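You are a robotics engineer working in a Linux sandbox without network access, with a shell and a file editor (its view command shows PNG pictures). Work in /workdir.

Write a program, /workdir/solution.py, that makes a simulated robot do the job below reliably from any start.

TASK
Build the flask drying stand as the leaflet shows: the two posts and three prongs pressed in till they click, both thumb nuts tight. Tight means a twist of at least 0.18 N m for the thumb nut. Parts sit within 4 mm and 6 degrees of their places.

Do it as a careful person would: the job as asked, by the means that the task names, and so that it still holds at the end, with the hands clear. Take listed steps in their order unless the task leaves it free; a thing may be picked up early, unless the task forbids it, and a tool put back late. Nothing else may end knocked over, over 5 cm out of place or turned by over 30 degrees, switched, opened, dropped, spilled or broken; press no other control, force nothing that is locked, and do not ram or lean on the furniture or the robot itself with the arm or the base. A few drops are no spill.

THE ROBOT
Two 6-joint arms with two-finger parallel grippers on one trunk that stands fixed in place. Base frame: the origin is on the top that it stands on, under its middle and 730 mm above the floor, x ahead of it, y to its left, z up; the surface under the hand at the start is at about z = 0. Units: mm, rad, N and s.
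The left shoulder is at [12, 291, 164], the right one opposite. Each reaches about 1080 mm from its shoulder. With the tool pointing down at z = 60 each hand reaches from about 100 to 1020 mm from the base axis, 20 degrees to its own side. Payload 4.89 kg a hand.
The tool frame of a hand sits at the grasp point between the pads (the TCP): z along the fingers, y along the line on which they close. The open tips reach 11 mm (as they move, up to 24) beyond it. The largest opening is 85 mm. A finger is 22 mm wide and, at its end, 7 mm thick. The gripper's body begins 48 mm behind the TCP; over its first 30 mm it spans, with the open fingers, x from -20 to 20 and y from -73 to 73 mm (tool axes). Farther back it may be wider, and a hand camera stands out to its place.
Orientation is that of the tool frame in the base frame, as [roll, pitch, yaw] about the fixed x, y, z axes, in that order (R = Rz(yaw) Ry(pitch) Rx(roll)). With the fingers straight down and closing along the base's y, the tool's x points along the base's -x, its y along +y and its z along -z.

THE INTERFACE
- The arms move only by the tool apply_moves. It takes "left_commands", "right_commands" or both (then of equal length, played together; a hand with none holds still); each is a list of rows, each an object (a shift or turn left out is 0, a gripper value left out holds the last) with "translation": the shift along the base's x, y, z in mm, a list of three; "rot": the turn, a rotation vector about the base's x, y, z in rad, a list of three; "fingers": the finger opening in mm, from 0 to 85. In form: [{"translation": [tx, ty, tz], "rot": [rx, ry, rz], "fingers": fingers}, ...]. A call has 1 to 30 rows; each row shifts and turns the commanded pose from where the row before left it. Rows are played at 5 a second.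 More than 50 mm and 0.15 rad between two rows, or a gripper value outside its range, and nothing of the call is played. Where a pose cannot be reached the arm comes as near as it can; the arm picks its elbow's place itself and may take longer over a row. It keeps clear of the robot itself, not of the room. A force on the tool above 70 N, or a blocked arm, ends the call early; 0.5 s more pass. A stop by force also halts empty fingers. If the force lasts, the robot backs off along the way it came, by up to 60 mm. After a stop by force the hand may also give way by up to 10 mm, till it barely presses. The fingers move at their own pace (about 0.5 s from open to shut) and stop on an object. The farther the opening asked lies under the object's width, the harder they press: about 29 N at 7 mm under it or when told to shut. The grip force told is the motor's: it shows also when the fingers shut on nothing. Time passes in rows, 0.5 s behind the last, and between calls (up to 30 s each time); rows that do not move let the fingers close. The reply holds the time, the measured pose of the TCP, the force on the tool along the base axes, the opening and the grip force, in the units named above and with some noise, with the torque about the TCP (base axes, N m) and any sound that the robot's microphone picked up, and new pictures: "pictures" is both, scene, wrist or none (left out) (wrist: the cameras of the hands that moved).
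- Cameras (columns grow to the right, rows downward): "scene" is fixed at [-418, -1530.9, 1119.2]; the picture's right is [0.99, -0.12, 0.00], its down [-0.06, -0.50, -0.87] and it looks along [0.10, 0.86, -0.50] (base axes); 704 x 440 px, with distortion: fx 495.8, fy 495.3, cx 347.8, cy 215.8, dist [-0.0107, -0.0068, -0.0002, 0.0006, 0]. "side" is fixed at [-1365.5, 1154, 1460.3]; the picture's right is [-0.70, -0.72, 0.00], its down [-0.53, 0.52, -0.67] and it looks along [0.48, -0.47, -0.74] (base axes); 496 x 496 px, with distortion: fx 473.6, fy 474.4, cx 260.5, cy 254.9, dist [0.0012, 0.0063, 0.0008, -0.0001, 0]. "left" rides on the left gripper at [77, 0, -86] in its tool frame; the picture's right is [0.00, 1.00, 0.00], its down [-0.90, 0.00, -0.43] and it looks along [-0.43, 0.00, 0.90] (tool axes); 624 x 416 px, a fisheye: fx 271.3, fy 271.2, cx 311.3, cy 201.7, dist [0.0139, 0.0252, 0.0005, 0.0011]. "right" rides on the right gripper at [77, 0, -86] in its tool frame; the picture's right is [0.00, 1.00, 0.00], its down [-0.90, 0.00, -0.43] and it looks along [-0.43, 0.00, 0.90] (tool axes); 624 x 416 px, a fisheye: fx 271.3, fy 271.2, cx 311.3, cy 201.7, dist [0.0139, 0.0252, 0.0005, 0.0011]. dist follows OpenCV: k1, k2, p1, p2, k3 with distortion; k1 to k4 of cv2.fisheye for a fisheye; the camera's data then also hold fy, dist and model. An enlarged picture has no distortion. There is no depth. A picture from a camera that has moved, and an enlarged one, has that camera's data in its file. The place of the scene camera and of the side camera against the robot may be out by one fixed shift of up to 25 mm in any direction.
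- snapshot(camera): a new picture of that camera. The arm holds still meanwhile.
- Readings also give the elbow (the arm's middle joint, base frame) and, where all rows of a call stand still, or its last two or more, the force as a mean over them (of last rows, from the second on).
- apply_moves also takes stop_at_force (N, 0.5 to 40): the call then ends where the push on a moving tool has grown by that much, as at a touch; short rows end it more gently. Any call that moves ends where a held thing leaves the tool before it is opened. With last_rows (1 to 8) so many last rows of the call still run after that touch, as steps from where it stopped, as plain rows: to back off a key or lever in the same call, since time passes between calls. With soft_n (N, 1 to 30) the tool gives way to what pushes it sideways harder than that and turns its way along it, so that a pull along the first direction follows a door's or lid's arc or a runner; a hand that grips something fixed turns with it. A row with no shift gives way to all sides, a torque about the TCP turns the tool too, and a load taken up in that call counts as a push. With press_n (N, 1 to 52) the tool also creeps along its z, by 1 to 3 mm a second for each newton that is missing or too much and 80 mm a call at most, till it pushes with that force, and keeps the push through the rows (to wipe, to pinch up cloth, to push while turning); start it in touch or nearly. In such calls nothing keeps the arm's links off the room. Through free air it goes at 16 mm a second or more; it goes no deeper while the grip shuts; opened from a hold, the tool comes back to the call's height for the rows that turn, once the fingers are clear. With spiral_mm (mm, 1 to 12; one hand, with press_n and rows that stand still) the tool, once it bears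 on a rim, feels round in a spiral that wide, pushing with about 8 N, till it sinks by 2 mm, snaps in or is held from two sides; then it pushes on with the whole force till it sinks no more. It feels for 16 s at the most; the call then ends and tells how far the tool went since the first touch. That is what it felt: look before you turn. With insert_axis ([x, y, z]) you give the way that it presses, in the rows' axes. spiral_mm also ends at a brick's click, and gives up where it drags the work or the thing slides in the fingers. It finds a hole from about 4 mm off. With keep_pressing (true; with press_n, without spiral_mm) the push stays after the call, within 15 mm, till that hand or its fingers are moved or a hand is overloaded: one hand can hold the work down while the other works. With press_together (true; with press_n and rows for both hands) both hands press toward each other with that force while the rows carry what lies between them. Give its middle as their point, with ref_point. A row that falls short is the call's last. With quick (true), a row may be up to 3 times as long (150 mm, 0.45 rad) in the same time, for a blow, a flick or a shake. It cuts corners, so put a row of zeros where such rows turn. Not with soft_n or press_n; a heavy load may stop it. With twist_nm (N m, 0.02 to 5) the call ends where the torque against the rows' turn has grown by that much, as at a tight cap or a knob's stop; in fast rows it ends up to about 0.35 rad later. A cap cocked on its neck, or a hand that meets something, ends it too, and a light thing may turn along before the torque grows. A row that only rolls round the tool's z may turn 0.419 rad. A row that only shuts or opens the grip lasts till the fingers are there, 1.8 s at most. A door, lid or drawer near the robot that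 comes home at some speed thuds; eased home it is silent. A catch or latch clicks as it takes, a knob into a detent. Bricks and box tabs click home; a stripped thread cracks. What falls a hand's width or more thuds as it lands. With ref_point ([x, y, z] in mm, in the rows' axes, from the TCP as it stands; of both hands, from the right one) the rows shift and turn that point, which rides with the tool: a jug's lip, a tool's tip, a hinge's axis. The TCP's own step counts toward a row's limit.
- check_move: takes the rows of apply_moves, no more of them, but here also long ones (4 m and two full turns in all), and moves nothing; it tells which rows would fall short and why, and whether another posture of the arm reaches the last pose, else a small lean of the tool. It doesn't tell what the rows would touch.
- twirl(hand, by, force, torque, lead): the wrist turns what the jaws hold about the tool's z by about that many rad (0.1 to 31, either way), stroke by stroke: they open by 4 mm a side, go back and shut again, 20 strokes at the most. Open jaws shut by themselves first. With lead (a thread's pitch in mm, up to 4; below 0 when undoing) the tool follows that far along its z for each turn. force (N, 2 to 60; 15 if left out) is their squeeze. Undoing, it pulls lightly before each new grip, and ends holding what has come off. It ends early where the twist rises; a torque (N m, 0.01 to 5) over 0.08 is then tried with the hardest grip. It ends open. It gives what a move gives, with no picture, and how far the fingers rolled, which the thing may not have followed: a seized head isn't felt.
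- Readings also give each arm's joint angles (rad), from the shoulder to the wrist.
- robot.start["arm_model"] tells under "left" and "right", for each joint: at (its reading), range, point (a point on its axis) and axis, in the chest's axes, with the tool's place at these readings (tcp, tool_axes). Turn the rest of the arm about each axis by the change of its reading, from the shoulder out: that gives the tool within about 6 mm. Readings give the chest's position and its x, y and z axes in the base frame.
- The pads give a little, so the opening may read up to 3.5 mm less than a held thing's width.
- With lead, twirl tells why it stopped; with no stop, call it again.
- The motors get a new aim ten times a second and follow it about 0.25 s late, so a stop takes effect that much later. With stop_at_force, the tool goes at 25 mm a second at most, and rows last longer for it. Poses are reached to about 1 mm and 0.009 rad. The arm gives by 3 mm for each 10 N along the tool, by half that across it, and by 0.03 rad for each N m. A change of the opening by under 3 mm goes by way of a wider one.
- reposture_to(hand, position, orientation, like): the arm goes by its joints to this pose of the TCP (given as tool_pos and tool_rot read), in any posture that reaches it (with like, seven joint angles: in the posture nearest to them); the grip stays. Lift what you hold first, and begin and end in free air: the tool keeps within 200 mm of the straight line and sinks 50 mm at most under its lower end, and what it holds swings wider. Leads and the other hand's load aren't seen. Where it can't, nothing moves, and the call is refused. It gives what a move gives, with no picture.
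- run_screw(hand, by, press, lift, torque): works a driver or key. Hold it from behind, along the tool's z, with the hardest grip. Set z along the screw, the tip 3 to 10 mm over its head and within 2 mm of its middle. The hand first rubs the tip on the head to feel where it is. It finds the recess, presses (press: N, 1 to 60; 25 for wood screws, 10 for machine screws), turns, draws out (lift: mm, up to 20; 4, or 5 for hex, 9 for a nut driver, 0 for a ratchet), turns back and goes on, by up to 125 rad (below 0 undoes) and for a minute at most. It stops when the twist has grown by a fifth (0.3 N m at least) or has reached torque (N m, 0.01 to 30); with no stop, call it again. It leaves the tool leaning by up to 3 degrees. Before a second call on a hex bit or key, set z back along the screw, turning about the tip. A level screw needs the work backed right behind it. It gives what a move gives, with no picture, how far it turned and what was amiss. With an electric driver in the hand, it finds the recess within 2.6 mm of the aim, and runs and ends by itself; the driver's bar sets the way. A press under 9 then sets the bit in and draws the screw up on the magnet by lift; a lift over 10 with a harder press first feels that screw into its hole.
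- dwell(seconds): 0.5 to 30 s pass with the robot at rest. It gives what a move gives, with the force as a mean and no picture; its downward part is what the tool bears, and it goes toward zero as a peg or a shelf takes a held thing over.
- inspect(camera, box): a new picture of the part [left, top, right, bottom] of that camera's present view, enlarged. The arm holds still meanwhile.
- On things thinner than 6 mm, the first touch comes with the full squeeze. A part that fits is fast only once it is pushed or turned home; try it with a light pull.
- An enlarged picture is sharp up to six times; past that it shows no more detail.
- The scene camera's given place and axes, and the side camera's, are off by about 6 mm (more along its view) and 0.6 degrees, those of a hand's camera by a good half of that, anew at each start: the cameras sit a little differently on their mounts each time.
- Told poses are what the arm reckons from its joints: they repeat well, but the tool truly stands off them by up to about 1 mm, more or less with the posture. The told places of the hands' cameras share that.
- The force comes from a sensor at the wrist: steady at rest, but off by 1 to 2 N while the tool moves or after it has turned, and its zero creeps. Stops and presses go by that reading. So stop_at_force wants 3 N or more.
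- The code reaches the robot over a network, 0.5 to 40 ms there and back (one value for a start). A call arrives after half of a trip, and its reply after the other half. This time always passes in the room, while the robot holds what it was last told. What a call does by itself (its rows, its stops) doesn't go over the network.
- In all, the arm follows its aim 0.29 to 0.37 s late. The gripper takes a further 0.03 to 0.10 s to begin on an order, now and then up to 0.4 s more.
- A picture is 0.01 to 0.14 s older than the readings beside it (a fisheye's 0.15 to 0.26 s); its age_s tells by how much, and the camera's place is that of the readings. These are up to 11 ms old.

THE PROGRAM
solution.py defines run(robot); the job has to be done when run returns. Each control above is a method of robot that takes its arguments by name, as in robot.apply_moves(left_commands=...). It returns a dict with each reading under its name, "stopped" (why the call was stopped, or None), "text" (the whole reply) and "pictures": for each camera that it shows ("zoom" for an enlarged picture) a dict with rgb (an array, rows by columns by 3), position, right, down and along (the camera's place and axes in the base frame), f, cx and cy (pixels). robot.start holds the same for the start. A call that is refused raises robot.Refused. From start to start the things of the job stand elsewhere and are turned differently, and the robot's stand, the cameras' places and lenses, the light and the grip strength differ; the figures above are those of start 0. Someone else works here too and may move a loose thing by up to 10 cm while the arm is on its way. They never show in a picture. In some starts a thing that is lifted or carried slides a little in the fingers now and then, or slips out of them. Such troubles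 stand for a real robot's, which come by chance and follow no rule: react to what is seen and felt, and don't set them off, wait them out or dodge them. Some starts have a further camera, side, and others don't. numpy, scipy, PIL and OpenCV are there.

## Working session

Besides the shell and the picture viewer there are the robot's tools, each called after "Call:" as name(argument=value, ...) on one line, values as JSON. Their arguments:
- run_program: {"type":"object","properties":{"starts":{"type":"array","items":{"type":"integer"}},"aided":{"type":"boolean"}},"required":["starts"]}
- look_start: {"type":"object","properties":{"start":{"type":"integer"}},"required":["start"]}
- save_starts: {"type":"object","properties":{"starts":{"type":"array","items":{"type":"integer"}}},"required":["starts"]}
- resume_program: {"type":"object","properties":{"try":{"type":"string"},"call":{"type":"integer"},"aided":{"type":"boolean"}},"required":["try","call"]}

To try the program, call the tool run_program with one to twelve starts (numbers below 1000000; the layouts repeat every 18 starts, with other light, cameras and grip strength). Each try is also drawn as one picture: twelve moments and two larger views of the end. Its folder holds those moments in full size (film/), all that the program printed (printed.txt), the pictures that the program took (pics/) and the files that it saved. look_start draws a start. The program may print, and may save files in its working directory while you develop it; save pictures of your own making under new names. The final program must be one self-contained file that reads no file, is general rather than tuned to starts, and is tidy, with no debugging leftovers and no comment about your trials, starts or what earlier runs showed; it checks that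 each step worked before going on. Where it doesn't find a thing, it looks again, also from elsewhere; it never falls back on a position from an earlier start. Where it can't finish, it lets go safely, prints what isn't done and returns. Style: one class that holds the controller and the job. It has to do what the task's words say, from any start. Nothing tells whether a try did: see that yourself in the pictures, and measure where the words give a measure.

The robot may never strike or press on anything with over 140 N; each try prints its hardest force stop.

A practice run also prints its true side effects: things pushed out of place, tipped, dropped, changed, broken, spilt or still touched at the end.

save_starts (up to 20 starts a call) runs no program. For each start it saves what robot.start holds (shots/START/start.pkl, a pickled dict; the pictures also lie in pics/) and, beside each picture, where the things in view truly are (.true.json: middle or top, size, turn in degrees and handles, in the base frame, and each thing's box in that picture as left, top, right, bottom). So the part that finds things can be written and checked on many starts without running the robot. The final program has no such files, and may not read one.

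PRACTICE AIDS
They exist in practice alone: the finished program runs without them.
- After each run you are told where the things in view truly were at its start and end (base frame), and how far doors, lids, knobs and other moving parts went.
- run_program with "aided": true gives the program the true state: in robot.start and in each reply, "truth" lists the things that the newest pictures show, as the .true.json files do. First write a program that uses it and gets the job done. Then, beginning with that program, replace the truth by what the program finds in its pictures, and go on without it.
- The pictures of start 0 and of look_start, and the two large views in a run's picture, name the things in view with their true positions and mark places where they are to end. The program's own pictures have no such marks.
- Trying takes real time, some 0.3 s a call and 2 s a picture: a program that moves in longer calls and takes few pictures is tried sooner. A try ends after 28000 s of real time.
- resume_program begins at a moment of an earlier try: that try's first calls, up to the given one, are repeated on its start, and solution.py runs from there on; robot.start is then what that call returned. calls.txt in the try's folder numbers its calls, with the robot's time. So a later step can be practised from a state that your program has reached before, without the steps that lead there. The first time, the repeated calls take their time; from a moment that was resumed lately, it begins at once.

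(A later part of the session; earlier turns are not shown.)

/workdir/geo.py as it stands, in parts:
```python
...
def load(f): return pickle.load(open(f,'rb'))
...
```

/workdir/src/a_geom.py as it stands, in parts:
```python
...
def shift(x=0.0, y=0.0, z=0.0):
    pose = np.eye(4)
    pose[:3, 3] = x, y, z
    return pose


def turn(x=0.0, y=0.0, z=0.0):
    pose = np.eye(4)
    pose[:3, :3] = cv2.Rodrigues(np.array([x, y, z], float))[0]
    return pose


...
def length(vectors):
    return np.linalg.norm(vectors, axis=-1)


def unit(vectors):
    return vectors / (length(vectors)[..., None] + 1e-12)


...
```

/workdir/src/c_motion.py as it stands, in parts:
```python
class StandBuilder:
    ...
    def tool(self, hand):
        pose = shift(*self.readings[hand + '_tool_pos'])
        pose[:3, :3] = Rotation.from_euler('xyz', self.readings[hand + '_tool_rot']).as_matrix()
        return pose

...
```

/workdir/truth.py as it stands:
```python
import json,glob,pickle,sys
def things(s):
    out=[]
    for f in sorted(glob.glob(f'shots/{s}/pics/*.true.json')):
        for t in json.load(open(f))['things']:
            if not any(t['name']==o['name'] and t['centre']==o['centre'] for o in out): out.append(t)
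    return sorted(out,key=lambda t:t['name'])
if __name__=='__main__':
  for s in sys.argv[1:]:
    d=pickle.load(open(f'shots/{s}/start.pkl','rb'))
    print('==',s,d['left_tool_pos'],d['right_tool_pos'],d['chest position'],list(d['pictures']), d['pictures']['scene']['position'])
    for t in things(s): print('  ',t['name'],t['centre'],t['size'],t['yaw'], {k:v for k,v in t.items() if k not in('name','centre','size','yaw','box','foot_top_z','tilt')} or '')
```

Call:
run_program(starts=[21,22,23,24,26,27,28,30,32,33,34,35])

```text
start 21: the program ran to its end; ended at 94 s after 37 calls; force stops 0; side effects: none; picture: runs/014_start21/film.png
truly, at the start (base frame, mm): drying stand base middle [169.0, 81.0, 26.0], turned -96.0 degrees; draining grid middle [254.0, 349.0, 5.0], turned 14.0 degrees; slotted shelf middle [352.0, 119.0, 5.0], turned 68.0 degrees; brush cup middle [435.0, -50.0, 35.0], turned 14.0 degrees; flask prong middle [472.0, -255.0, 70.0], turned -93.0 degrees; flask prong middle [469.0, -305.0, 70.0], turned -93.0 degrees; flask prong middle [466.0, -355.0, 70.0], turned -93.0 degrees; square post middle [477.0, -155.0, 78.0], turned -93.0 degrees; thumb nut middle [484.0, 135.0, 9.0], turned -121.0 degrees; square post middle [475.0, -205.0, 78.0], turned -93.0 degrees; thumb nut middle [263.0, -186.0, 9.0], turned -94.0 degrees; drying stand leaflet middle [644.0, 79.0, 133.0], turned -91.0 degrees; peg holder middle [472.0, -255.0, 9.0], turned -93.0 degrees; bud vase middle [680.0, -430.0, 75.0], turned -90.0 degrees
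truly, at the end (base frame, mm): drying stand base middle [169.0, 81.0, 26.0], turned -96.0 degrees; draining grid middle [254.0, 349.0, 5.0], turned 14.0 degrees; slotted shelf middle [352.0, 119.0, 5.0], turned 68.0 degrees; brush cup middle [435.0, -50.0, 35.0], turned 14.0 degrees; flask prong middle [472.0, -255.0, 70.0], turned -93.0 degrees; flask prong middle [469.0, -305.0, 70.0], turned -93.0 degrees; flask prong middle [466.0, -355.0, 70.0], turned -93.0 degrees; square post middle [477.0, -155.0, 78.0], turned -93.0 degrees; thumb nut middle [484.0, 135.0, 9.0], turned -121.0 degrees; square post middle [475.0, -205.0, 78.0], turned -93.0 degrees; thumb nut middle [263.0, -186.0, 9.0], turned -94.0 degrees
None
None
park True 0.017080457999999965
left 400 -150 0 True [ 0.358 -0.162  1.504  1.344  1.571  0.358] 0.012228649999999952
left 400 -150 -90 True [ 0.358 -0.161  1.501  1.339  1.571  1.929] 0.019071112999999973
left 420 -150 180 True [ 0.346 -0.12   1.466  1.344  1.574 -2.798] 0.03791374599999997
left 330 -50 90 True [ 0.644 -0.105  1.454  1.347  1.571 -0.925] 0.01572503000000003
left 450 -400 -150 True [-0.302 -0.271  1.588  1.318  1.566  2.313] 0.027779095000000087
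left 200 200 180 True [ 1.134  0.344  0.948  1.295  1.567 -2.002] 0.03381148899999997
park True 0.02498604800000004
right 400 -150 0 True [ 0.354 -0.166  1.506  1.344  1.567  0.36 ] 0.017018259999999952
right 400 -150 -90 True [ 0.358 -0.162  1.503  1.34   1.574  1.922] 0.011351951999999943
right 420 -150 180 True [ 0.342 -0.124  1.473  1.349  1.573 -2.794] 0.023125536000000002
right 330 -50 90 True [ 0.644 -0.106  1.457  1.351  1.574 -0.93 ] 0.01383331600000004
right 450 -400 -150 True [-0.297 -0.265  1.581  1.314  1.571  2.325] 0.02446727000000004
right 200 200 180 True [ 1.138  0.349  0.941  1.288  1.574 -2.004] 0.029303835

start 22: the program ran to its end; ended at 96 s after 37 calls; force stops 0; side effects: none; picture: runs/014_start22/film.png
truly, at the start (base frame, mm): drying stand base middle [229.0, 46.0, 26.0], turned 76.0 degrees; draining grid middle [142.0, 299.0, 5.0], turned 165.0 degrees; slotted shelf middle [446.0, 430.0, 5.0], turned 30.0 degrees; brush cup middle [161.0, -304.0, 35.0], turned -153.0 degrees; flask prong middle [432.0, -266.0, 70.0], turned -75.0 degrees; flask prong middle [445.0, -314.0, 70.0], turned -75.0 degrees; flask prong middle [458.0, -362.0, 70.0], turned -75.0 degrees; square post middle [405.0, -169.0, 78.0], turned -75.0 degrees; thumb nut middle [358.0, -479.0, 9.0], turned 1.0 degrees; square post middle [418.0, -217.0, 78.0], turned -75.0 degrees; thumb nut middle [399.0, -58.0, 9.0], turned -161.0 degrees; drying stand leaflet middle [623.0, 79.0, 133.0], turned -86.0 degrees; bud vase middle [680.0, -430.0, 75.0], turned -90.0 degrees; peg holder middle [432.0, -266.0, 9.0], turned -75.0 degrees
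truly, at the end (base frame, mm): drying stand base middle [229.0, 46.0, 26.0], turned 76.0 degrees; draining grid middle [142.0, 299.0, 5.0], turned 165.0 degrees; slotted shelf middle [446.0, 430.0, 5.0], turned 30.0 degrees; brush cup middle [161.0, -304.0, 35.0], turned -153.0 degrees; flask prong middle [432.0, -266.0, 70.0], turned -75.0 degrees; flask prong middle [445.0, -314.0, 70.0], turned -75.0 degrees; flask prong middle [458.0, -362.0, 70.0], turned -75.0 degrees; square post middle [405.0, -169.0, 78.0], turned -75.0 degrees; thumb nut middle [358.0, -479.0, 9.0], turned 1.0 degrees; square post middle [418.0, -217.0, 78.0], turned -75.0 degrees; thumb nut middle [399.0, -58.0, 9.0], turned -161.0 degrees
None
None
park True 0.018082754000000034
left 400 -150 0 True [ 0.358 -0.162  1.504  1.342  1.571  0.358] 0.011732741999999963
left 400 -150 -90 True [ 0.358 -0.164  1.506  1.34   1.571  1.927] 0.017963390000000024
left 420 -150 180 True [ 0.342 -0.122  1.47   1.344  1.574 -2.801] 0.036092966000000004
left 330 -50 90 True [ 0.642 -0.105  1.454  1.349  1.571 -0.925] 0.01761345000000003
left 450 -400 -150 True [-0.297 -0.267  1.585  1.316  1.571  2.318] 0.029942282000000042
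left 200 200 180 True [ 1.138  0.346  0.944  1.29   1.576 -2.   ] 0.03123845600000008
park True 0.024263289999999937
right 400 -150 0 True [ 0.356 -0.164  1.506  1.344  1.569  0.361] 0.013397815000000035
right 400 -150 -90 True [ 0.356 -0.162  1.504  1.34   1.571  1.918] 0.011055702000000056
right 420 -150 180 True [ 0.34  -0.126  1.473  1.349  1.571 -2.796] 0.028508093000000012
right 330 -50 90 True [ 0.644 -0.105  1.456  1.351  1.574 -0.934] 0.012591613000000001
right 450 -400 -150 True [-0.293 -0.265  1.583  1.318  1.576  2.327] 0.02722255200000001
right 200 200 180 True [ 1.134  0.347  0.942  1.286  1.574 -1.993] 0.03570775999999998

start 23: the program ran to its end; ended at 97 s after 37 calls; force stops 0; side effects: none; picture: runs/014_start23/film.png
truly, at the start (base frame, mm): drying stand base middle [265.0, 63.0, 26.0], turned -71.0 degrees; draining grid middle [74.0, 247.0, 5.0], turned -103.0 degrees; slotted shelf middle [334.0, 449.0, 5.0], turned 143.0 degrees; brush cup middle [448.0, -329.0, 35.0], turned 97.0 degrees; flask prong middle [323.0, -235.0, 70.0], turned -91.0 degrees; flask prong middle [323.0, -285.0, 70.0], turned -91.0 degrees; flask prong middle [322.0, -335.0, 70.0], turned -91.0 degrees; square post middle [324.0, -135.0, 78.0], turned -91.0 degrees; thumb nut middle [105.0, 113.0, 9.0], turned -155.0 degrees; square post middle [324.0, -185.0, 78.0], turned -91.0 degrees; thumb nut middle [106.0, -70.0, 9.0], turned -77.0 degrees; paper napkins middle [570.0, 510.0, 66.0], turned -78.0 degrees; napkin holder middle [570.0, 510.0, 47.0], turned -78.0 degrees; drying stand leaflet middle [503.0, 97.0, 133.0], turned -90.0 degrees; bud vase middle [580.0, -430.0, 75.0], turned -90.0 degrees; peg holder middle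 [323.0, -235.0, 9.0], turned -91.0 degrees
truly, at the end (base frame, mm): drying stand base middle [265.0, 63.0, 26.0], turned -71.0 degrees; draining grid middle [74.0, 247.0, 5.0], turned -103.0 degrees; slotted shelf middle [334.0, 449.0, 5.0], turned 143.0 degrees; brush cup middle [448.0, -329.0, 35.0], turned 97.0 degrees; flask prong middle [323.0, -235.0, 70.0], turned -91.0 degrees; flask prong middle [323.0, -285.0, 70.0], turned -91.0 degrees; flask prong middle [322.0, -335.0, 70.0], turned -91.0 degrees; square post middle [324.0, -135.0, 78.0], turned -91.0 degrees; thumb nut middle [105.0, 113.0, 9.0], turned -155.0 degrees; square post middle [324.0, -185.0, 78.0], turned -91.0 degrees; thumb nut middle [106.0, -70.0, 9.0], turned -77.0 degrees
None
None
park True 0.02132416399999998
left 400 -150 0 True [ 0.356 -0.162  1.504  1.344  1.571  0.36 ] 0.00842190899999995
left 400 -150 -90 True [ 0.356 -0.164  1.504  1.34   1.571  1.927] 0.011105272
left 420 -150 180 True [ 0.34  -0.124  1.471  1.347  1.571 -2.801] 0.031461066999999954
left 330 -50 90 True [ 0.642 -0.105  1.456  1.347  1.571 -0.927] 0.01603383700000005
left 450 -400 -150 True [-0.297 -0.267  1.587  1.318  1.573  2.32 ] 0.026129387000000004
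left 200 200 180 True [ 1.136  0.342  0.953  1.3    1.574 -1.995] 0.033366348000000046
park True 0.019510032999999982
right 400 -150 0 True [ 0.356 -0.162  1.504  1.34   1.569  0.36 ] 0.016626817000000016
right 400 -150 -90 True [ 0.358 -0.162  1.503  1.34   1.574  1.929] 0.013203294999999948
right 420 -150 180 True [ 0.339 -0.124  1.471  1.344  1.571 -2.801] 0.025485169999999946
right 330 -50 90 True [ 0.644 -0.103  1.452  1.347  1.569 -0.93 ] 0.012050815999999909
right 450 -400 -150 True [-0.3   -0.264  1.581  1.311  1.567  2.318] 0.02373520699999998
right 200 200 180 True [ 1.133  0.349  0.937  1.285  1.576 -1.981] 0.03045643600000003

start 24: the program ran to its end; ended at 94 s after 37 calls; force stops 0; side effects: none; picture: runs/014_start24/film.png
truly, at the start (base frame, mm): drying stand base middle [255.0, 13.0, 26.0], turned -27.0 degrees; draining grid middle [168.0, 277.0, 5.0], turned -76.0 degrees; slotted shelf middle [483.0, 280.0, 5.0], turned 3.0 degrees; brush cup middle [328.0, -346.0, 35.0], turned 63.0 degrees; flask prong middle [466.0, -221.0, 70.0], turned -95.0 degrees; flask prong middle [461.0, -271.0, 70.0], turned -95.0 degrees; flask prong middle [456.0, -321.0, 70.0], turned -95.0 degrees; square post middle [475.0, -122.0, 78.0], turned -95.0 degrees; thumb nut middle [228.0, -173.0, 9.0], turned 96.0 degrees; square post middle [471.0, -171.0, 78.0], turned -95.0 degrees; thumb nut middle [151.0, -166.0, 9.0], turned -33.0 degrees; drying stand leaflet middle [635.0, -108.0, 133.0], turned -93.0 degrees; peg holder middle [466.0, -221.0, 9.0], turned -95.0 degrees; bud vase middle [680.0, -480.0, 75.0], turned -90.0 degrees
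truly, at the end (base frame, mm): drying stand base middle [255.0, 13.0, 26.0], turned -27.0 degrees; draining grid middle [168.0, 277.0, 5.0], turned -76.0 degrees; slotted shelf middle [483.0, 280.0, 5.0], turned 3.0 degrees; brush cup middle [328.0, -346.0, 35.0], turned 63.0 degrees; flask prong middle [466.0, -221.0, 70.0], turned -95.0 degrees; flask prong middle [461.0, -271.0, 70.0], turned -95.0 degrees; flask prong middle [456.0, -321.0, 70.0], turned -95.0 degrees; square post middle [475.0, -122.0, 78.0], turned -95.0 degrees; thumb nut middle [228.0, -173.0, 9.0], turned 96.0 degrees; square post middle [471.0, -171.0, 78.0], turned -95.0 degrees; thumb nut middle [151.0, -166.0, 9.0], turned -33.0 degrees
None
None
park True 0.016066460000000005
left 400 -150 0 True [ 0.356 -0.162  1.506  1.344  1.571  0.356] 0.01083337299999998
left 400 -150 -90 True [ 0.358 -0.162  1.504  1.342  1.571  1.927] 0.017186999999999952
left 420 -150 180 True [ 0.344 -0.12   1.468  1.344  1.576 -2.796] 0.037150393000000004
left 330 -50 90 True [ 0.644 -0.103  1.452  1.347  1.571 -0.927] 0.014373648000000072
left 450 -400 -150 True [-0.302 -0.272  1.59   1.318  1.567  2.313] 0.029013995000000015
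left 200 200 180 True [ 1.136  0.346  0.948  1.295  1.571 -2.   ] 0.03194131599999994
park True 0.02515087700000007
right 400 -150 0 True [ 0.36  -0.162  1.506  1.344  1.573  0.365] 0.013991474000000004
right 400 -150 -90 True [ 0.358 -0.162  1.506  1.344  1.569  1.923] 0.01192023199999992
right 420 -150 180 True [ 0.344 -0.122  1.471  1.351  1.573 -2.798] 0.026844563000000043
right 330 -50 90 True [ 0.648 -0.105  1.457  1.351  1.574 -0.927] 0.013055914000000057
right 450 -400 -150 True [-0.297 -0.264  1.581  1.312  1.574  2.318] 0.025798499000000086
right 200 200 180 True [ 1.136  0.346  0.944  1.292  1.573 -2.   ] 0.029417803999999936

start 26: the program ran to its end; ended at 95 s after 37 calls; force stops 0; side effects: none; picture: runs/014_start26/film.png
truly, at the start (base frame, mm): drying stand base middle [264.0, 65.0, 26.0], turned 37.0 degrees; draining grid middle [171.0, 284.0, 5.0], turned -156.0 degrees; slotted shelf middle [453.0, 346.0, 5.0], turned -72.0 degrees; brush cup middle [480.0, 6.0, 35.0], turned -168.0 degrees; flask prong middle [458.0, -244.0, 70.0], turned -74.0 degrees; flask prong middle [472.0, -292.0, 70.0], turned -74.0 degrees; flask prong middle [485.0, -340.0, 70.0], turned -74.0 degrees; square post middle [430.0, -148.0, 78.0], turned -74.0 degrees; thumb nut middle [482.0, 96.0, 9.0], turned -79.0 degrees; square post middle [444.0, -196.0, 78.0], turned -74.0 degrees; thumb nut middle [308.0, -288.0, 9.0], turned -43.0 degrees; drying stand leaflet middle [644.0, 69.0, 133.0], turned -94.0 degrees; bud vase middle [680.0, -430.0, 75.0], turned -90.0 degrees; peg holder middle [458.0, -244.0, 9.0], turned -74.0 degrees
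truly, at the end (base frame, mm): drying stand base middle [264.0, 65.0, 26.0], turned 37.0 degrees; draining grid middle [171.0, 284.0, 5.0], turned -156.0 degrees; slotted shelf middle [453.0, 346.0, 5.0], turned -72.0 degrees; brush cup middle [480.0, 6.0, 35.0], turned -168.0 degrees; flask prong middle [458.0, -244.0, 70.0], turned -74.0 degrees; flask prong middle [472.0, -292.0, 70.0], turned -74.0 degrees; flask prong middle [485.0, -340.0, 70.0], turned -74.0 degrees; square post middle [430.0, -148.0, 78.0], turned -74.0 degrees; thumb nut middle [482.0, 96.0, 9.0], turned -79.0 degrees; square post middle [444.0, -196.0, 78.0], turned -74.0 degrees; thumb nut middle [308.0, -288.0, 9.0], turned -43.0 degrees
None
None
park True 0.02160195399999998
left 400 -150 0 True [ 0.354 -0.164  1.506  1.344  1.569  0.354] 0.009317761999999952
left 400 -150 -90 True [ 0.356 -0.164  1.508  1.342  1.569  1.927] 0.01778121999999993
left 420 -150 180 True [ 0.344 -0.122  1.471  1.346  1.573 -2.796] 0.038141808
left 330 -50 90 True [ 0.646 -0.101  1.452  1.347  1.574 -0.929] 0.01747276100000006
left 450 -400 -150 True [-0.302 -0.267  1.585  1.311  1.567  2.32 ] 0.020366054999999994
left 200 200 180 True [ 1.136  0.349  0.942  1.288  1.574 -2.005] 0.026811351999999955
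park True 0.02347155599999995
right 400 -150 0 True [ 0.356 -0.162  1.503  1.339  1.569  0.36 ] 0.014731516
right 400 -150 -90 True [ 0.354 -0.162  1.504  1.34   1.567  1.925] 0.014663175000000028
right 420 -150 180 True [ 0.344 -0.119  1.466  1.34   1.574 -2.8  ] 0.028719775000000003
right 330 -50 90 True [ 0.648 -0.103  1.456  1.353  1.578 -0.929] 0.011909112999999971
right 450 -400 -150 True [-0.298 -0.271  1.588  1.319  1.573  2.325] 0.024857265000000073
right 200 200 180 True [ 1.131  0.344  0.948  1.295  1.567 -2.004] 0.029109182999999983

start 27: the program ran to its end; ended at 95 s after 37 calls; force stops 0; side effects: none; picture: runs/014_start27/film.png
truly, at the start (base frame, mm): drying stand base middle [336.0, 147.0, 26.0], turned -112.0 degrees; draining grid middle [284.0, 428.0, 5.0], turned -119.0 degrees; slotted shelf middle [85.0, 220.0, 5.0], turned -94.0 degrees; brush cup middle [143.0, 36.0, 35.0], turned -159.0 degrees; flask prong middle [342.0, -191.0, 70.0], turned -71.0 degrees; flask prong middle [358.0, -238.0, 70.0], turned -71.0 degrees; flask prong middle [374.0, -285.0, 70.0], turned -71.0 degrees; square post middle [310.0, -96.0, 78.0], turned -71.0 degrees; thumb nut middle [121.0, -224.0, 9.0], turned 55.0 degrees; square post middle [326.0, -143.0, 78.0], turned -71.0 degrees; thumb nut middle [505.0, -91.0, 9.0], turned 9.0 degrees; drying stand leaflet middle [591.0, 159.0, 133.0], turned -90.0 degrees; bud vase middle [630.0, -380.0, 75.0], turned -90.0 degrees
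truly, at the end (base frame, mm): drying stand base middle [336.0, 147.0, 26.0], turned -112.0 degrees; draining grid middle [284.0, 428.0, 5.0], turned -119.0 degrees; slotted shelf middle [85.0, 220.0, 5.0], turned -94.0 degrees; brush cup middle [143.0, 36.0, 35.0], turned -159.0 degrees; flask prong middle [342.0, -191.0, 70.0], turned -71.0 degrees; flask prong middle [358.0, -238.0, 70.0], turned -71.0 degrees; flask prong middle [374.0, -285.0, 70.0], turned -71.0 degrees; square post middle [310.0, -96.0, 78.0], turned -71.0 degrees; thumb nut middle [121.0, -224.0, 9.0], turned 55.0 degrees; square post middle [326.0, -143.0, 78.0], turned -71.0 degrees; thumb nut middle [505.0, -91.0, 9.0], turned 9.0 degrees
None
None
park True 0.01859096299999996
left 400 -150 0 True [ 0.358 -0.164  1.506  1.342  1.571  0.356] 0.01222913400000003
left 400 -150 -90 True [ 0.356 -0.159  1.501  1.339  1.571  1.925] 0.01905874399999996
left 420 -150 180 True [ 0.342 -0.119  1.464  1.342  1.574 -2.798] 0.04161584899999993
left 330 -50 90 True [ 0.646 -0.103  1.454  1.351  1.576 -0.925] 0.015361838000000017
left 450 -400 -150 True [-0.3   -0.272  1.592  1.321  1.569  2.313] 0.024293967999999944
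left 200 200 180 True [ 1.127  0.349  0.939  1.285  1.562 -1.998] 0.03856440499999991
park True 0.025727241000000012
right 400 -150 0 True [ 0.354 -0.166  1.508  1.342  1.566  0.36 ] 0.013959349000000065
right 400 -150 -90 True [ 0.353 -0.164  1.506  1.342  1.564  1.916] 0.010457253
right 420 -150 180 True [ 0.34  -0.119  1.466  1.339  1.571 -2.794] 0.027547824
right 330 -50 90 True [ 0.648 -0.103  1.456  1.353  1.576 -0.927] 0.012719904000000004
right 450 -400 -150 True [-0.298 -0.269  1.585  1.318  1.574  2.318] 0.022238675000000097
right 200 200 180 True [ 1.133  0.347  0.946  1.292  1.564 -2.005] 0.02815624300000008

start 28: the program ran to its end; ended at 94 s after 37 calls; force stops 0; side effects: none; picture: runs/014_start28/film.png
truly, at the start (base frame, mm): drying stand base middle [352.0, 126.0, 26.0], turned -94.0 degrees; draining grid middle [125.0, 248.0, 5.0], turned -28.0 degrees; slotted shelf middle [454.0, 431.0, 5.0], turned -90.0 degrees; brush cup middle [600.0, -308.0, 35.0], turned 3.0 degrees; flask prong middle [370.0, -233.0, 70.0], turned -109.0 degrees; flask prong middle [353.0, -281.0, 70.0], turned -109.0 degrees; flask prong middle [337.0, -328.0, 70.0], turned -109.0 degrees; square post middle [402.0, -139.0, 78.0], turned -109.0 degrees; thumb nut middle [193.0, -404.0, 9.0], turned -15.0 degrees; square post middle [386.0, -186.0, 78.0], turned -109.0 degrees; thumb nut middle [180.0, -288.0, 9.0], turned 138.0 degrees; drying stand leaflet middle [585.0, 35.0, 133.0], turned -82.0 degrees; peg holder middle [370.0, -233.0, 9.0], turned -109.0 degrees; bud vase middle [680.0, -430.0, 75.0], turned -90.0 degrees
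truly, at the end (base frame, mm): drying stand base middle [352.0, 126.0, 26.0], turned -94.0 degrees; draining grid middle [125.0, 248.0, 5.0], turned -28.0 degrees; slotted shelf middle [454.0, 431.0, 5.0], turned -90.0 degrees; brush cup middle [600.0, -308.0, 35.0], turned 3.0 degrees; flask prong middle [370.0, -233.0, 70.0], turned -109.0 degrees; flask prong middle [353.0, -281.0, 70.0], turned -109.0 degrees; flask prong middle [337.0, -328.0, 70.0], turned -109.0 degrees; square post middle [402.0, -139.0, 78.0], turned -109.0 degrees; thumb nut middle [193.0, -404.0, 9.0], turned -15.0 degrees; square post middle [386.0, -186.0, 78.0], turned -109.0 degrees; thumb nut middle [180.0, -288.0, 9.0], turned 138.0 degrees
None
None
park True 0.015541499000000014
left 400 -150 0 True [ 0.356 -0.162  1.504  1.342  1.573  0.358] 0.007764636999999963
left 400 -150 -90 True [ 0.354 -0.166  1.508  1.344  1.564  1.923] 0.01187982500000001
left 420 -150 180 True [ 0.342 -0.117  1.466  1.339  1.571 -2.796] 0.034735059999999984
left 330 -50 90 True [ 0.646 -0.105  1.457  1.353  1.574 -0.929] 0.015520576000000008
left 450 -400 -150 True [-0.3   -0.271  1.587  1.319  1.571  2.318] 0.025045237000000053
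left 200 200 180 True [ 1.134  0.346  0.948  1.295  1.569 -2.   ] 0.03381200200000001
park True 0.022082681999999965
right 400 -150 0 True [ 0.358 -0.162  1.504  1.34   1.569  0.361] 0.013945037000000049
right 400 -150 -90 True [ 0.358 -0.162  1.504  1.342  1.571  1.925] 0.013919465999999936
right 420 -150 180 True [ 0.339 -0.124  1.471  1.342  1.567 -2.8  ] 0.028901434000000004
right 330 -50 90 True [ 0.646 -0.099  1.45   1.346  1.573 -0.927] 0.013892416000000019
right 450 -400 -150 True [-0.298 -0.265  1.583  1.312  1.573  2.321] 0.020999245000000055
right 200 200 180 True [ 1.131  0.346  0.942  1.288  1.571 -1.995] 0.029454804999999973

start 30: the program ran to its end; ended at 96 s after 37 calls; force stops 0; side effects: none; picture: runs/014_start30/film.png
truly, at the start (base frame, mm): drying stand base middle [213.0, 85.0, 26.0], turned -89.0 degrees; draining grid middle [-58.0, 257.0, 5.0], turned 126.0 degrees; slotted shelf middle [262.0, 364.0, 5.0], turned -60.0 degrees; brush cup middle [-30.0, -294.0, 35.0], turned -8.0 degrees; flask prong middle [295.0, -192.0, 70.0], turned -101.0 degrees; flask prong middle [285.0, -241.0, 70.0], turned -101.0 degrees; flask prong middle [276.0, -290.0, 70.0], turned -101.0 degrees; square post middle [314.0, -94.0, 78.0], turned -101.0 degrees; thumb nut middle [161.0, -288.0, 9.0], turned 23.0 degrees; square post middle [304.0, -143.0, 78.0], turned -101.0 degrees; thumb nut middle [93.0, 85.0, 9.0], turned -168.0 degrees; drying stand leaflet middle [503.0, 144.0, 133.0], turned -89.0 degrees; bud vase middle [530.0, -380.0, 75.0], turned -90.0 degrees; peg holder middle [295.0, -192.0, 9.0], turned -101.0 degrees; paper napkins middle [520.0, 560.0, 66.0], turned -78.0 degrees
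truly, at the end (base frame, mm): drying stand base middle [213.0, 85.0, 26.0], turned -89.0 degrees; draining grid middle [-58.0, 257.0, 5.0], turned 126.0 degrees; slotted shelf middle [262.0, 364.0, 5.0], turned -60.0 degrees; brush cup middle [-30.0, -294.0, 35.0], turned -8.0 degrees; flask prong middle [295.0, -192.0, 70.0], turned -101.0 degrees; flask prong middle [285.0, -241.0, 70.0], turned -101.0 degrees; flask prong middle [276.0, -290.0, 70.0], turned -101.0 degrees; square post middle [314.0, -94.0, 78.0], turned -101.0 degrees; thumb nut middle [161.0, -288.0, 9.0], turned 23.0 degrees; square post middle [304.0, -143.0, 78.0], turned -101.0 degrees; thumb nut middle [93.0, 85.0, 9.0], turned -168.0 degrees
None
None
park True 0.01807510200000001
left 400 -150 0 True [ 0.358 -0.162  1.504  1.342  1.571  0.358] 0.008007388999999976
left 400 -150 -90 True [ 0.358 -0.161  1.503  1.34   1.571  1.927] 0.012866345999999973
left 420 -150 180 True [ 0.342 -0.119  1.466  1.344  1.571 -2.801] 0.03197559800000005
left 330 -50 90 True [ 0.644 -0.105  1.456  1.349  1.571 -0.93 ] 0.014453215999999935
left 450 -400 -150 True [-0.304 -0.269  1.588  1.316  1.562  2.32 ] 0.025021507000000054
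left 200 200 180 True [ 1.131  0.347  0.941  1.286  1.564 -2.005] 0.029591834999999955
park True 0.01990111300000008
right 400 -150 0 True [ 0.36  -0.161  1.503  1.34   1.573  0.361] 0.013539437000000043
right 400 -150 -90 True [ 0.36  -0.162  1.506  1.342  1.574  1.929] 0.012554253999999987
right 420 -150 180 True [ 0.34  -0.124  1.475  1.347  1.567 -2.798] 0.02679954200000001
right 330 -50 90 True [ 0.642 -0.103  1.452  1.346  1.569 -0.929] 0.013585306999999935
right 450 -400 -150 True [-0.298 -0.267  1.585  1.318  1.569  2.318] 0.02265641500000004
right 200 200 180 True [ 1.138  0.351  0.939  1.285  1.574 -2.007] 0.029928944000000013

start 32: the program ran to its end; ended at 94 s after 37 calls; force stops 0; side effects: none; picture: runs/014_start32/film.png
truly, at the start (base frame, mm): drying stand base middle [305.0, 68.0, 26.0], turned -97.0 degrees; draining grid middle [180.0, 336.0, 5.0], turned -101.0 degrees; slotted shelf middle [408.0, 386.0, 5.0], turned -90.0 degrees; brush cup middle [555.0, -180.0, 35.0], turned -169.0 degrees; flask prong middle [409.0, -270.0, 70.0], turned -95.0 degrees; flask prong middle [404.0, -319.0, 70.0], turned -95.0 degrees; flask prong middle [400.0, -369.0, 70.0], turned -95.0 degrees; square post middle [418.0, -170.0, 78.0], turned -95.0 degrees; thumb nut middle [222.0, -285.0, 9.0], turned -43.0 degrees; square post middle [413.0, -220.0, 78.0], turned -95.0 degrees; thumb nut middle [297.0, -237.0, 9.0], turned 178.0 degrees; bud vase middle [680.0, -430.0, 75.0], turned -90.0 degrees; drying stand leaflet middle [583.0, 125.0, 133.0], turned -82.0 degrees; peg holder middle [409.0, -270.0, 9.0], turned -95.0 degrees
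truly, at the end (base frame, mm): drying stand base middle [305.0, 68.0, 26.0], turned -97.0 degrees; draining grid middle [180.0, 336.0, 5.0], turned -101.0 degrees; slotted shelf middle [408.0, 386.0, 5.0], turned -90.0 degrees; brush cup middle [555.0, -180.0, 35.0], turned -169.0 degrees; flask prong middle [409.0, -270.0, 70.0], turned -95.0 degrees; flask prong middle [404.0, -319.0, 70.0], turned -95.0 degrees; flask prong middle [400.0, -369.0, 70.0], turned -95.0 degrees; square post middle [418.0, -170.0, 78.0], turned -95.0 degrees; thumb nut middle [222.0, -285.0, 9.0], turned -43.0 degrees; square post middle [413.0, -220.0, 78.0], turned -95.0 degrees; thumb nut middle [297.0, -237.0, 9.0], turned 178.0 degrees
None
None
park True 0.017415049999999987
left 400 -150 0 True [ 0.358 -0.162  1.504  1.342  1.569  0.356] 0.009685718999999982
left 400 -150 -90 True [ 0.356 -0.162  1.503  1.339  1.569  1.929] 0.01736502000000001
left 420 -150 180 True [ 0.342 -0.12   1.468  1.342  1.574 -2.794] 0.037439245000000065
left 330 -50 90 True [ 0.644 -0.105  1.454  1.347  1.571 -0.935] 0.01480287800000002
left 450 -400 -150 True [-0.3   -0.265  1.583  1.314  1.569  2.323] 0.021208956000000057
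left 200 200 180 True [ 1.134  0.346  0.946  1.29   1.567 -2.007] 0.030386126999999985
park True 0.020371723000000008
right 400 -150 0 True [ 0.356 -0.162  1.504  1.339  1.569  0.353] 0.015167335000000004
right 400 -150 -90 True [ 0.36  -0.161  1.504  1.342  1.573  1.93 ] 0.013662667999999933
right 420 -150 180 True [ 0.342 -0.122  1.47   1.347  1.573 -2.796] 0.03143992399999995
right 330 -50 90 True [ 0.649 -0.103  1.452  1.347  1.578 -0.929] 0.012957353999999977
right 450 -400 -150 True [-0.298 -0.269  1.587  1.318  1.573  2.327] 0.023353433000000035
right 200 200 180 True [ 1.136  0.347  0.942  1.29   1.571 -2.004] 0.025393969000000016

start 33: the program ran to its end; ended at 96 s after 37 calls; force stops 0; side effects: none; picture: runs/014_start33/film.png
truly, at the start (base frame, mm): drying stand base middle [251.0, 156.0, 26.0], turned 127.0 degrees; draining grid middle [205.0, 520.0, 5.0], turned -159.0 degrees; slotted shelf middle [380.0, 499.0, 5.0], turned 93.0 degrees; brush cup middle [464.0, 149.0, 35.0], turned -55.0 degrees; flask prong middle [445.0, -176.0, 70.0], turned -90.0 degrees; flask prong middle [445.0, -226.0, 70.0], turned -90.0 degrees; flask prong middle [446.0, -276.0, 70.0], turned -90.0 degrees; square post middle [444.0, -76.0, 78.0], turned -90.0 degrees; thumb nut middle [212.0, -201.0, 9.0], turned -39.0 degrees; square post middle [445.0, -126.0, 78.0], turned -90.0 degrees; thumb nut middle [348.0, -220.0, 9.0], turned 100.0 degrees; drying stand leaflet middle [635.0, 165.0, 133.0], turned -89.0 degrees; peg holder middle [445.0, -176.0, 9.0], turned -90.0 degrees; bud vase middle [680.0, -330.0, 75.0], turned -90.0 degrees
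truly, at the end (base frame, mm): drying stand base middle [251.0, 156.0, 26.0], turned 127.0 degrees; draining grid middle [205.0, 520.0, 5.0], turned -159.0 degrees; slotted shelf middle [380.0, 499.0, 5.0], turned 93.0 degrees; brush cup middle [464.0, 149.0, 35.0], turned -55.0 degrees; flask prong middle [445.0, -176.0, 70.0], turned -90.0 degrees; flask prong middle [445.0, -226.0, 70.0], turned -90.0 degrees; flask prong middle [446.0, -276.0, 70.0], turned -90.0 degrees; square post middle [444.0, -76.0, 78.0], turned -90.0 degrees; thumb nut middle [212.0, -201.0, 9.0], turned -39.0 degrees; square post middle [445.0, -126.0, 78.0], turned -90.0 degrees; thumb nut middle [348.0, -220.0, 9.0], turned 100.0 degrees
None
None
park True 0.018322021999999993
left 400 -150 0 True [ 0.356 -0.164  1.508  1.344  1.571  0.356] 0.008486590000000016
left 400 -150 -90 True [ 0.358 -0.162  1.506  1.342  1.571  1.927] 0.011806923999999996
left 420 -150 180 True [ 0.342 -0.122  1.473  1.349  1.574 -2.801] 0.031995785
left 330 -50 90 True [ 0.644 -0.103  1.45   1.347  1.573 -0.925] 0.012930554999999955
left 450 -400 -150 True [-0.295 -0.264  1.581  1.312  1.576  2.321] 0.023773416000000047
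left 200 200 180 True [ 1.14   0.346  0.946  1.293  1.574 -1.995] 0.035420570999999956
park True 0.021469308999999992
right 400 -150 0 True [ 0.358 -0.164  1.508  1.347  1.571  0.354] 0.01353420499999991
right 400 -150 -90 True [ 0.356 -0.164  1.508  1.346  1.571  1.929] 0.013858704
right 420 -150 180 True [ 0.34  -0.122  1.473  1.349  1.571 -2.793] 0.030704936000000016
right 330 -50 90 True [ 0.648 -0.108  1.459  1.356  1.578 -0.934] 0.012051243000000045
right 450 -400 -150 True [-0.3   -0.271  1.587  1.319  1.569  2.32 ] 0.02446160900000005
right 200 200 180 True [ 1.134  0.347  0.942  1.288  1.567 -2.005] 0.03129932599999996

start 34: the program ran to its end; ended at 93 s after 37 calls; force stops 0; side effects: none; picture: runs/014_start34/film.png
truly, at the start (base frame, mm): drying stand base middle [283.0, 16.0, 26.0], turned 18.0 degrees; draining grid middle [205.0, 238.0, 5.0], turned 144.0 degrees; slotted shelf middle [478.0, 291.0, 5.0], turned -115.0 degrees; brush cup middle [133.0, -149.0, 35.0], turned 8.0 degrees; flask prong middle [425.0, -358.0, 70.0], turned -84.0 degrees; flask prong middle [431.0, -408.0, 70.0], turned -84.0 degrees; flask prong middle [436.0, -458.0, 70.0], turned -84.0 degrees; square post middle [415.0, -259.0, 78.0], turned -84.0 degrees; thumb nut middle [433.0, -126.0, 9.0], turned 180.0 degrees; square post middle [420.0, -309.0, 78.0], turned -84.0 degrees; thumb nut middle [230.0, -162.0, 9.0], turned -5.0 degrees; drying stand leaflet middle [611.0, -93.0, 133.0], turned -93.0 degrees; peg holder middle [425.0, -358.0, 9.0], turned -84.0 degrees; bud vase middle [680.0, -530.0, 75.0], turned -90.0 degrees
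truly, at the end (base frame, mm): drying stand base middle [283.0, 16.0, 26.0], turned 18.0 degrees; draining grid middle [205.0, 238.0, 5.0], turned 144.0 degrees; slotted shelf middle [478.0, 291.0, 5.0], turned -115.0 degrees; brush cup middle [133.0, -149.0, 35.0], turned 8.0 degrees; flask prong middle [425.0, -358.0, 70.0], turned -84.0 degrees; flask prong middle [431.0, -408.0, 70.0], turned -84.0 degrees; flask prong middle [436.0, -458.0, 70.0], turned -84.0 degrees; square post middle [415.0, -259.0, 78.0], turned -84.0 degrees; thumb nut middle [433.0, -126.0, 9.0], turned 180.0 degrees; square post middle [420.0, -309.0, 78.0], turned -84.0 degrees; thumb nut middle [230.0, -162.0, 9.0], turned -5.0 degrees
None
None
park True 0.017354011999999974
left 400 -150 0 True [ 0.356 -0.164  1.506  1.342  1.571  0.356] 0.00909702999999995
left 400 -150 -90 True [ 0.358 -0.161  1.503  1.34   1.571  1.93 ] 0.018564759999999958
left 420 -150 180 True [ 0.344 -0.12   1.47   1.344  1.574 -2.796] 0.034716644999999935
left 330 -50 90 True [ 0.648 -0.103  1.45   1.347  1.576 -0.923] 0.014689065999999973
left 450 -400 -150 True [-0.297 -0.264  1.581  1.312  1.574  2.318] 0.024977470000000057
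left 200 200 180 True [ 1.134  0.351  0.937  1.283  1.571 -1.998] 0.024043676000000014
park True 0.020429641
right 400 -150 0 True [ 0.36  -0.164  1.506  1.344  1.574  0.363] 0.014683482999999997
right 400 -150 -90 True [ 0.356 -0.164  1.506  1.344  1.567  1.925] 0.014299296999999989
right 420 -150 180 True [ 0.344 -0.12   1.468  1.342  1.574 -2.798] 0.02983355200000004
right 330 -50 90 True [ 0.646 -0.101  1.452  1.346  1.574 -0.93 ] 0.016931008999999997
right 450 -400 -150 True [-0.298 -0.267  1.583  1.314  1.573  2.321] 0.02312839599999994
right 200 200 180 True [ 1.136  0.344  0.948  1.295  1.573 -2.005] 0.028002654999999987

start 35: the program ran to its end; ended at 95 s after 37 calls; force stops 0; side effects: none; picture: runs/014_start35/film.png
truly, at the start (base frame, mm): drying stand base middle [306.0, 105.0, 26.0], turned 144.0 degrees; draining grid middle [269.0, 381.0, 5.0], turned 33.0 degrees; slotted shelf middle [530.0, 322.0, 5.0], turned 15.0 degrees; brush cup middle [304.0, -294.0, 35.0], turned -73.0 degrees; flask prong middle [452.0, -225.0, 70.0], turned -98.0 degrees; flask prong middle [445.0, -275.0, 70.0], turned -98.0 degrees; flask prong middle [438.0, -324.0, 70.0], turned -98.0 degrees; square post middle [465.0, -126.0, 78.0], turned -98.0 degrees; thumb nut middle [310.0, -83.0, 9.0], turned -94.0 degrees; square post middle [459.0, -176.0, 78.0], turned -98.0 degrees; thumb nut middle [281.0, -197.0, 9.0], turned 9.0 degrees; bud vase middle [680.0, -430.0, 75.0], turned -90.0 degrees; drying stand leaflet middle [634.0, 8.0, 133.0], turned -89.0 degrees; peg holder middle [452.0, -225.0, 9.0], turned -98.0 degrees; paper napkins middle [670.0, 510.0, 66.0], turned -78.0 degrees
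truly, at the end (base frame, mm): drying stand base middle [306.0, 105.0, 26.0], turned 144.0 degrees; draining grid middle [269.0, 381.0, 5.0], turned 33.0 degrees; slotted shelf middle [530.0, 322.0, 5.0], turned 15.0 degrees; brush cup middle [304.0, -294.0, 35.0], turned -73.0 degrees; flask prong middle [452.0, -225.0, 70.0], turned -98.0 degrees; flask prong middle [445.0, -275.0, 70.0], turned -98.0 degrees; flask prong middle [438.0, -324.0, 70.0], turned -98.0 degrees; square post middle [465.0, -126.0, 78.0], turned -98.0 degrees; thumb nut middle [310.0, -83.0, 9.0], turned -94.0 degrees; square post middle [459.0, -176.0, 78.0], turned -98.0 degrees; thumb nut middle [281.0, -197.0, 9.0], turned 9.0 degrees
None
None
park True 0.019756673000000002
left 400 -150 0 True [ 0.356 -0.164  1.506  1.344  1.571  0.356] 0.012245644
left 400 -150 -90 True [ 0.356 -0.161  1.504  1.34   1.569  1.929] 0.018269421000000063
left 420 -150 180 True [ 0.342 -0.12   1.47   1.346  1.574 -2.8  ] 0.037709400999999976
left 330 -50 90 True [ 0.646 -0.106  1.459  1.354  1.574 -0.92 ] 0.013851777000000065
left 450 -400 -150 True [-0.298 -0.267  1.583  1.312  1.571  2.314] 0.022450916000000043
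left 200 200 180 True [ 1.134  0.347  0.944  1.286  1.569 -2.007] 0.033200059999999976
park True 0.022237897000000006
right 400 -150 0 True [ 0.358 -0.161  1.504  1.339  1.569  0.361] 0.01372023500000008
right 400 -150 -90 True [ 0.358 -0.161  1.501  1.337  1.569  1.925] 0.014319177000000072
right 420 -150 180 True [ 0.346 -0.12   1.466  1.344  1.576 -2.796] 0.030878675000000078
right 330 -50 90 True [ 0.646 -0.105  1.454  1.349  1.574 -0.927] 0.013092024000000091
right 450 -400 -150 True [-0.298 -0.267  1.585  1.316  1.571  2.325] 0.02392220700000003
right 200 200 180 True [ 1.138  0.346  0.944  1.29   1.573 -2.002] 0.02767839400000005
```

```bash
cd /workdir; ls runs
```

```text
002_start0
003_start0
004_start0
005_start0
006_start0
007_start0
008_start0
009_start0
010_start0
011_start0
012_start0
013_start19
014_start21
014_start22
014_start23
014_start24
014_start26
014_start27
014_start28
014_start30
014_start32
014_start33
014_start34
014_start35
```

```bash
cd /workdir; cat > src/b_vision.py <<'E'


# ---------------------------------------------------------------- pictures

def camera_pose(view, error=None):
    """The camera's true pose: the told one, mended by its mount error (mm and mrad, tool axes)."""
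    error = view.error if error is None else error
    axes = view.tool[:3, :3]
    pose = turn(*(axes @ error[3:] / 1000)) @ view.told
    pose[:3, 3] = view.told[:3, 3] + axes @ error[:3]
    return pose


def lens_radius(view, angle):
    k1, k2, k3, k4 = view.lens
    square = angle * angle
    return angle * (1 + square * (k1 + square * (k2 + square * (k3 + square * k4))))


def project(view, points, camera=None):
    """Pixels (column, row) of points in the base frame."""
    camera = camera_pose(view) if camera is None else camera
    local = (points - camera[:3, 3]) @ camera[:3, :3]
    if view.lens is None:
        scale = 1 / np.maximum(local[..., 2], 1e-3)
    else:
        radius = np.hypot(local[..., 0], local[..., 1]) + 1e-9
        scale = lens_radius(view, np.arctan2(radius, local[..., 2])) / radius
    return local[..., :2] * scale[..., None] * view.focal + view.centre


def rays_of(view, pixels):
    """Unit directions, in the base frame, in which a fisheye picture's pixels look."""
    flat = (pixels - view.centre) / view.focal
    angles = np.linspace(0, 1.5, 200)
    angle = np.interp(length(flat), lens_radius(view, angles), angles)[..., None]
    return np.concatenate([unit(flat) * np.sin(angle), np.cos(angle)], axis=-1) @ camera_pose(view)[:3, :3].T


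def in_picture(view, pixels, border=2.0):
    height, width = view.size
    inside = ((pixels >= border) & (pixels <= np.array([width, height]) - 1 - border)).all(axis=-1)
    return inside if view.lens is None else inside & (length(pixels - view.centre) < 305)
E
cat > dv.py <<'E'
import pickle,glob,json,sys,re
import truth
for f in ('a_geom','b_vision'): exec(open(f'/workdir/src/{f}.py').read())
def mkview(o):
    p=o['pic']; r=o['readings']; h=o['hand']
    told=np.eye(4); told[:3,:3]=np.c_[p['right'],p['down'],p['along']]; told[:3,3]=p['position']
    T=shift(*r[h+'_tool_pos']); T[:3,:3]=Rotation.from_euler('xyz',r[h+'_tool_rot']).as_matrix()
    return SimpleNamespace(hand=h,rgb=p['rgb'],size=p['rgb'].shape[:2],told=told,tool=T,focal=np.array([p['f'],p.get('fy',p['f'])]),centre=np.array([p['cx'],p['cy']]),lens=p['dist'] if p.get('model')=='fisheye' else None,error=np.zeros(6))
def surveys():
    for d in sorted(glob.glob('/workdir/runs/01[34]_*')):
        n=int(d.split('start')[1]); yield n,pickle.load(open(d+'/survey.pkl','rb'))
E
cat > d1.py <<'E'
from dv import *
X,Y=np.meshgrid(np.arange(950,-300,-4.),np.arange(900,-900,-4.),indexing='ij'); P=np.stack([X,Y,0*X],-1)
ims=[]
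for n,S in surveys():
    st=[]
    for o in S:
        v=mkview(o); uv=project(v,P).astype(np.float32); im=cv2.remap(v.rgb,uv[...,0],uv[...,1],1).astype(float); ok=in_picture(v,uv)&(uv[...,1]<330)&(im.mean(2)>45); im[~ok]=np.nan; st.append(im)
    m=np.nan_to_num(np.nanmedian(st,0)).astype(np.uint8)[:,:,::-1].copy()
    for x in(-100,0,700,800): cv2.line(m,(0,int((950-x)/4)),(449,int((950-x)/4)),(0,0,255),1)
    for y in(-700,-600,600,700): cv2.line(m,(int((900-y)/4),0),(int((900-y)/4),400),(0,0,255),1)
    cv2.putText(m,str(n),(5,20),0,.7,(255,0,0),2); ims.append(m)
cv2.imwrite('v/a.png',np.vstack([np.hstack(ims[i:i+3]) for i in range(0,12,3)]))
E
python3 d1.py 2>/dev/null
```

```text
(no output)
```

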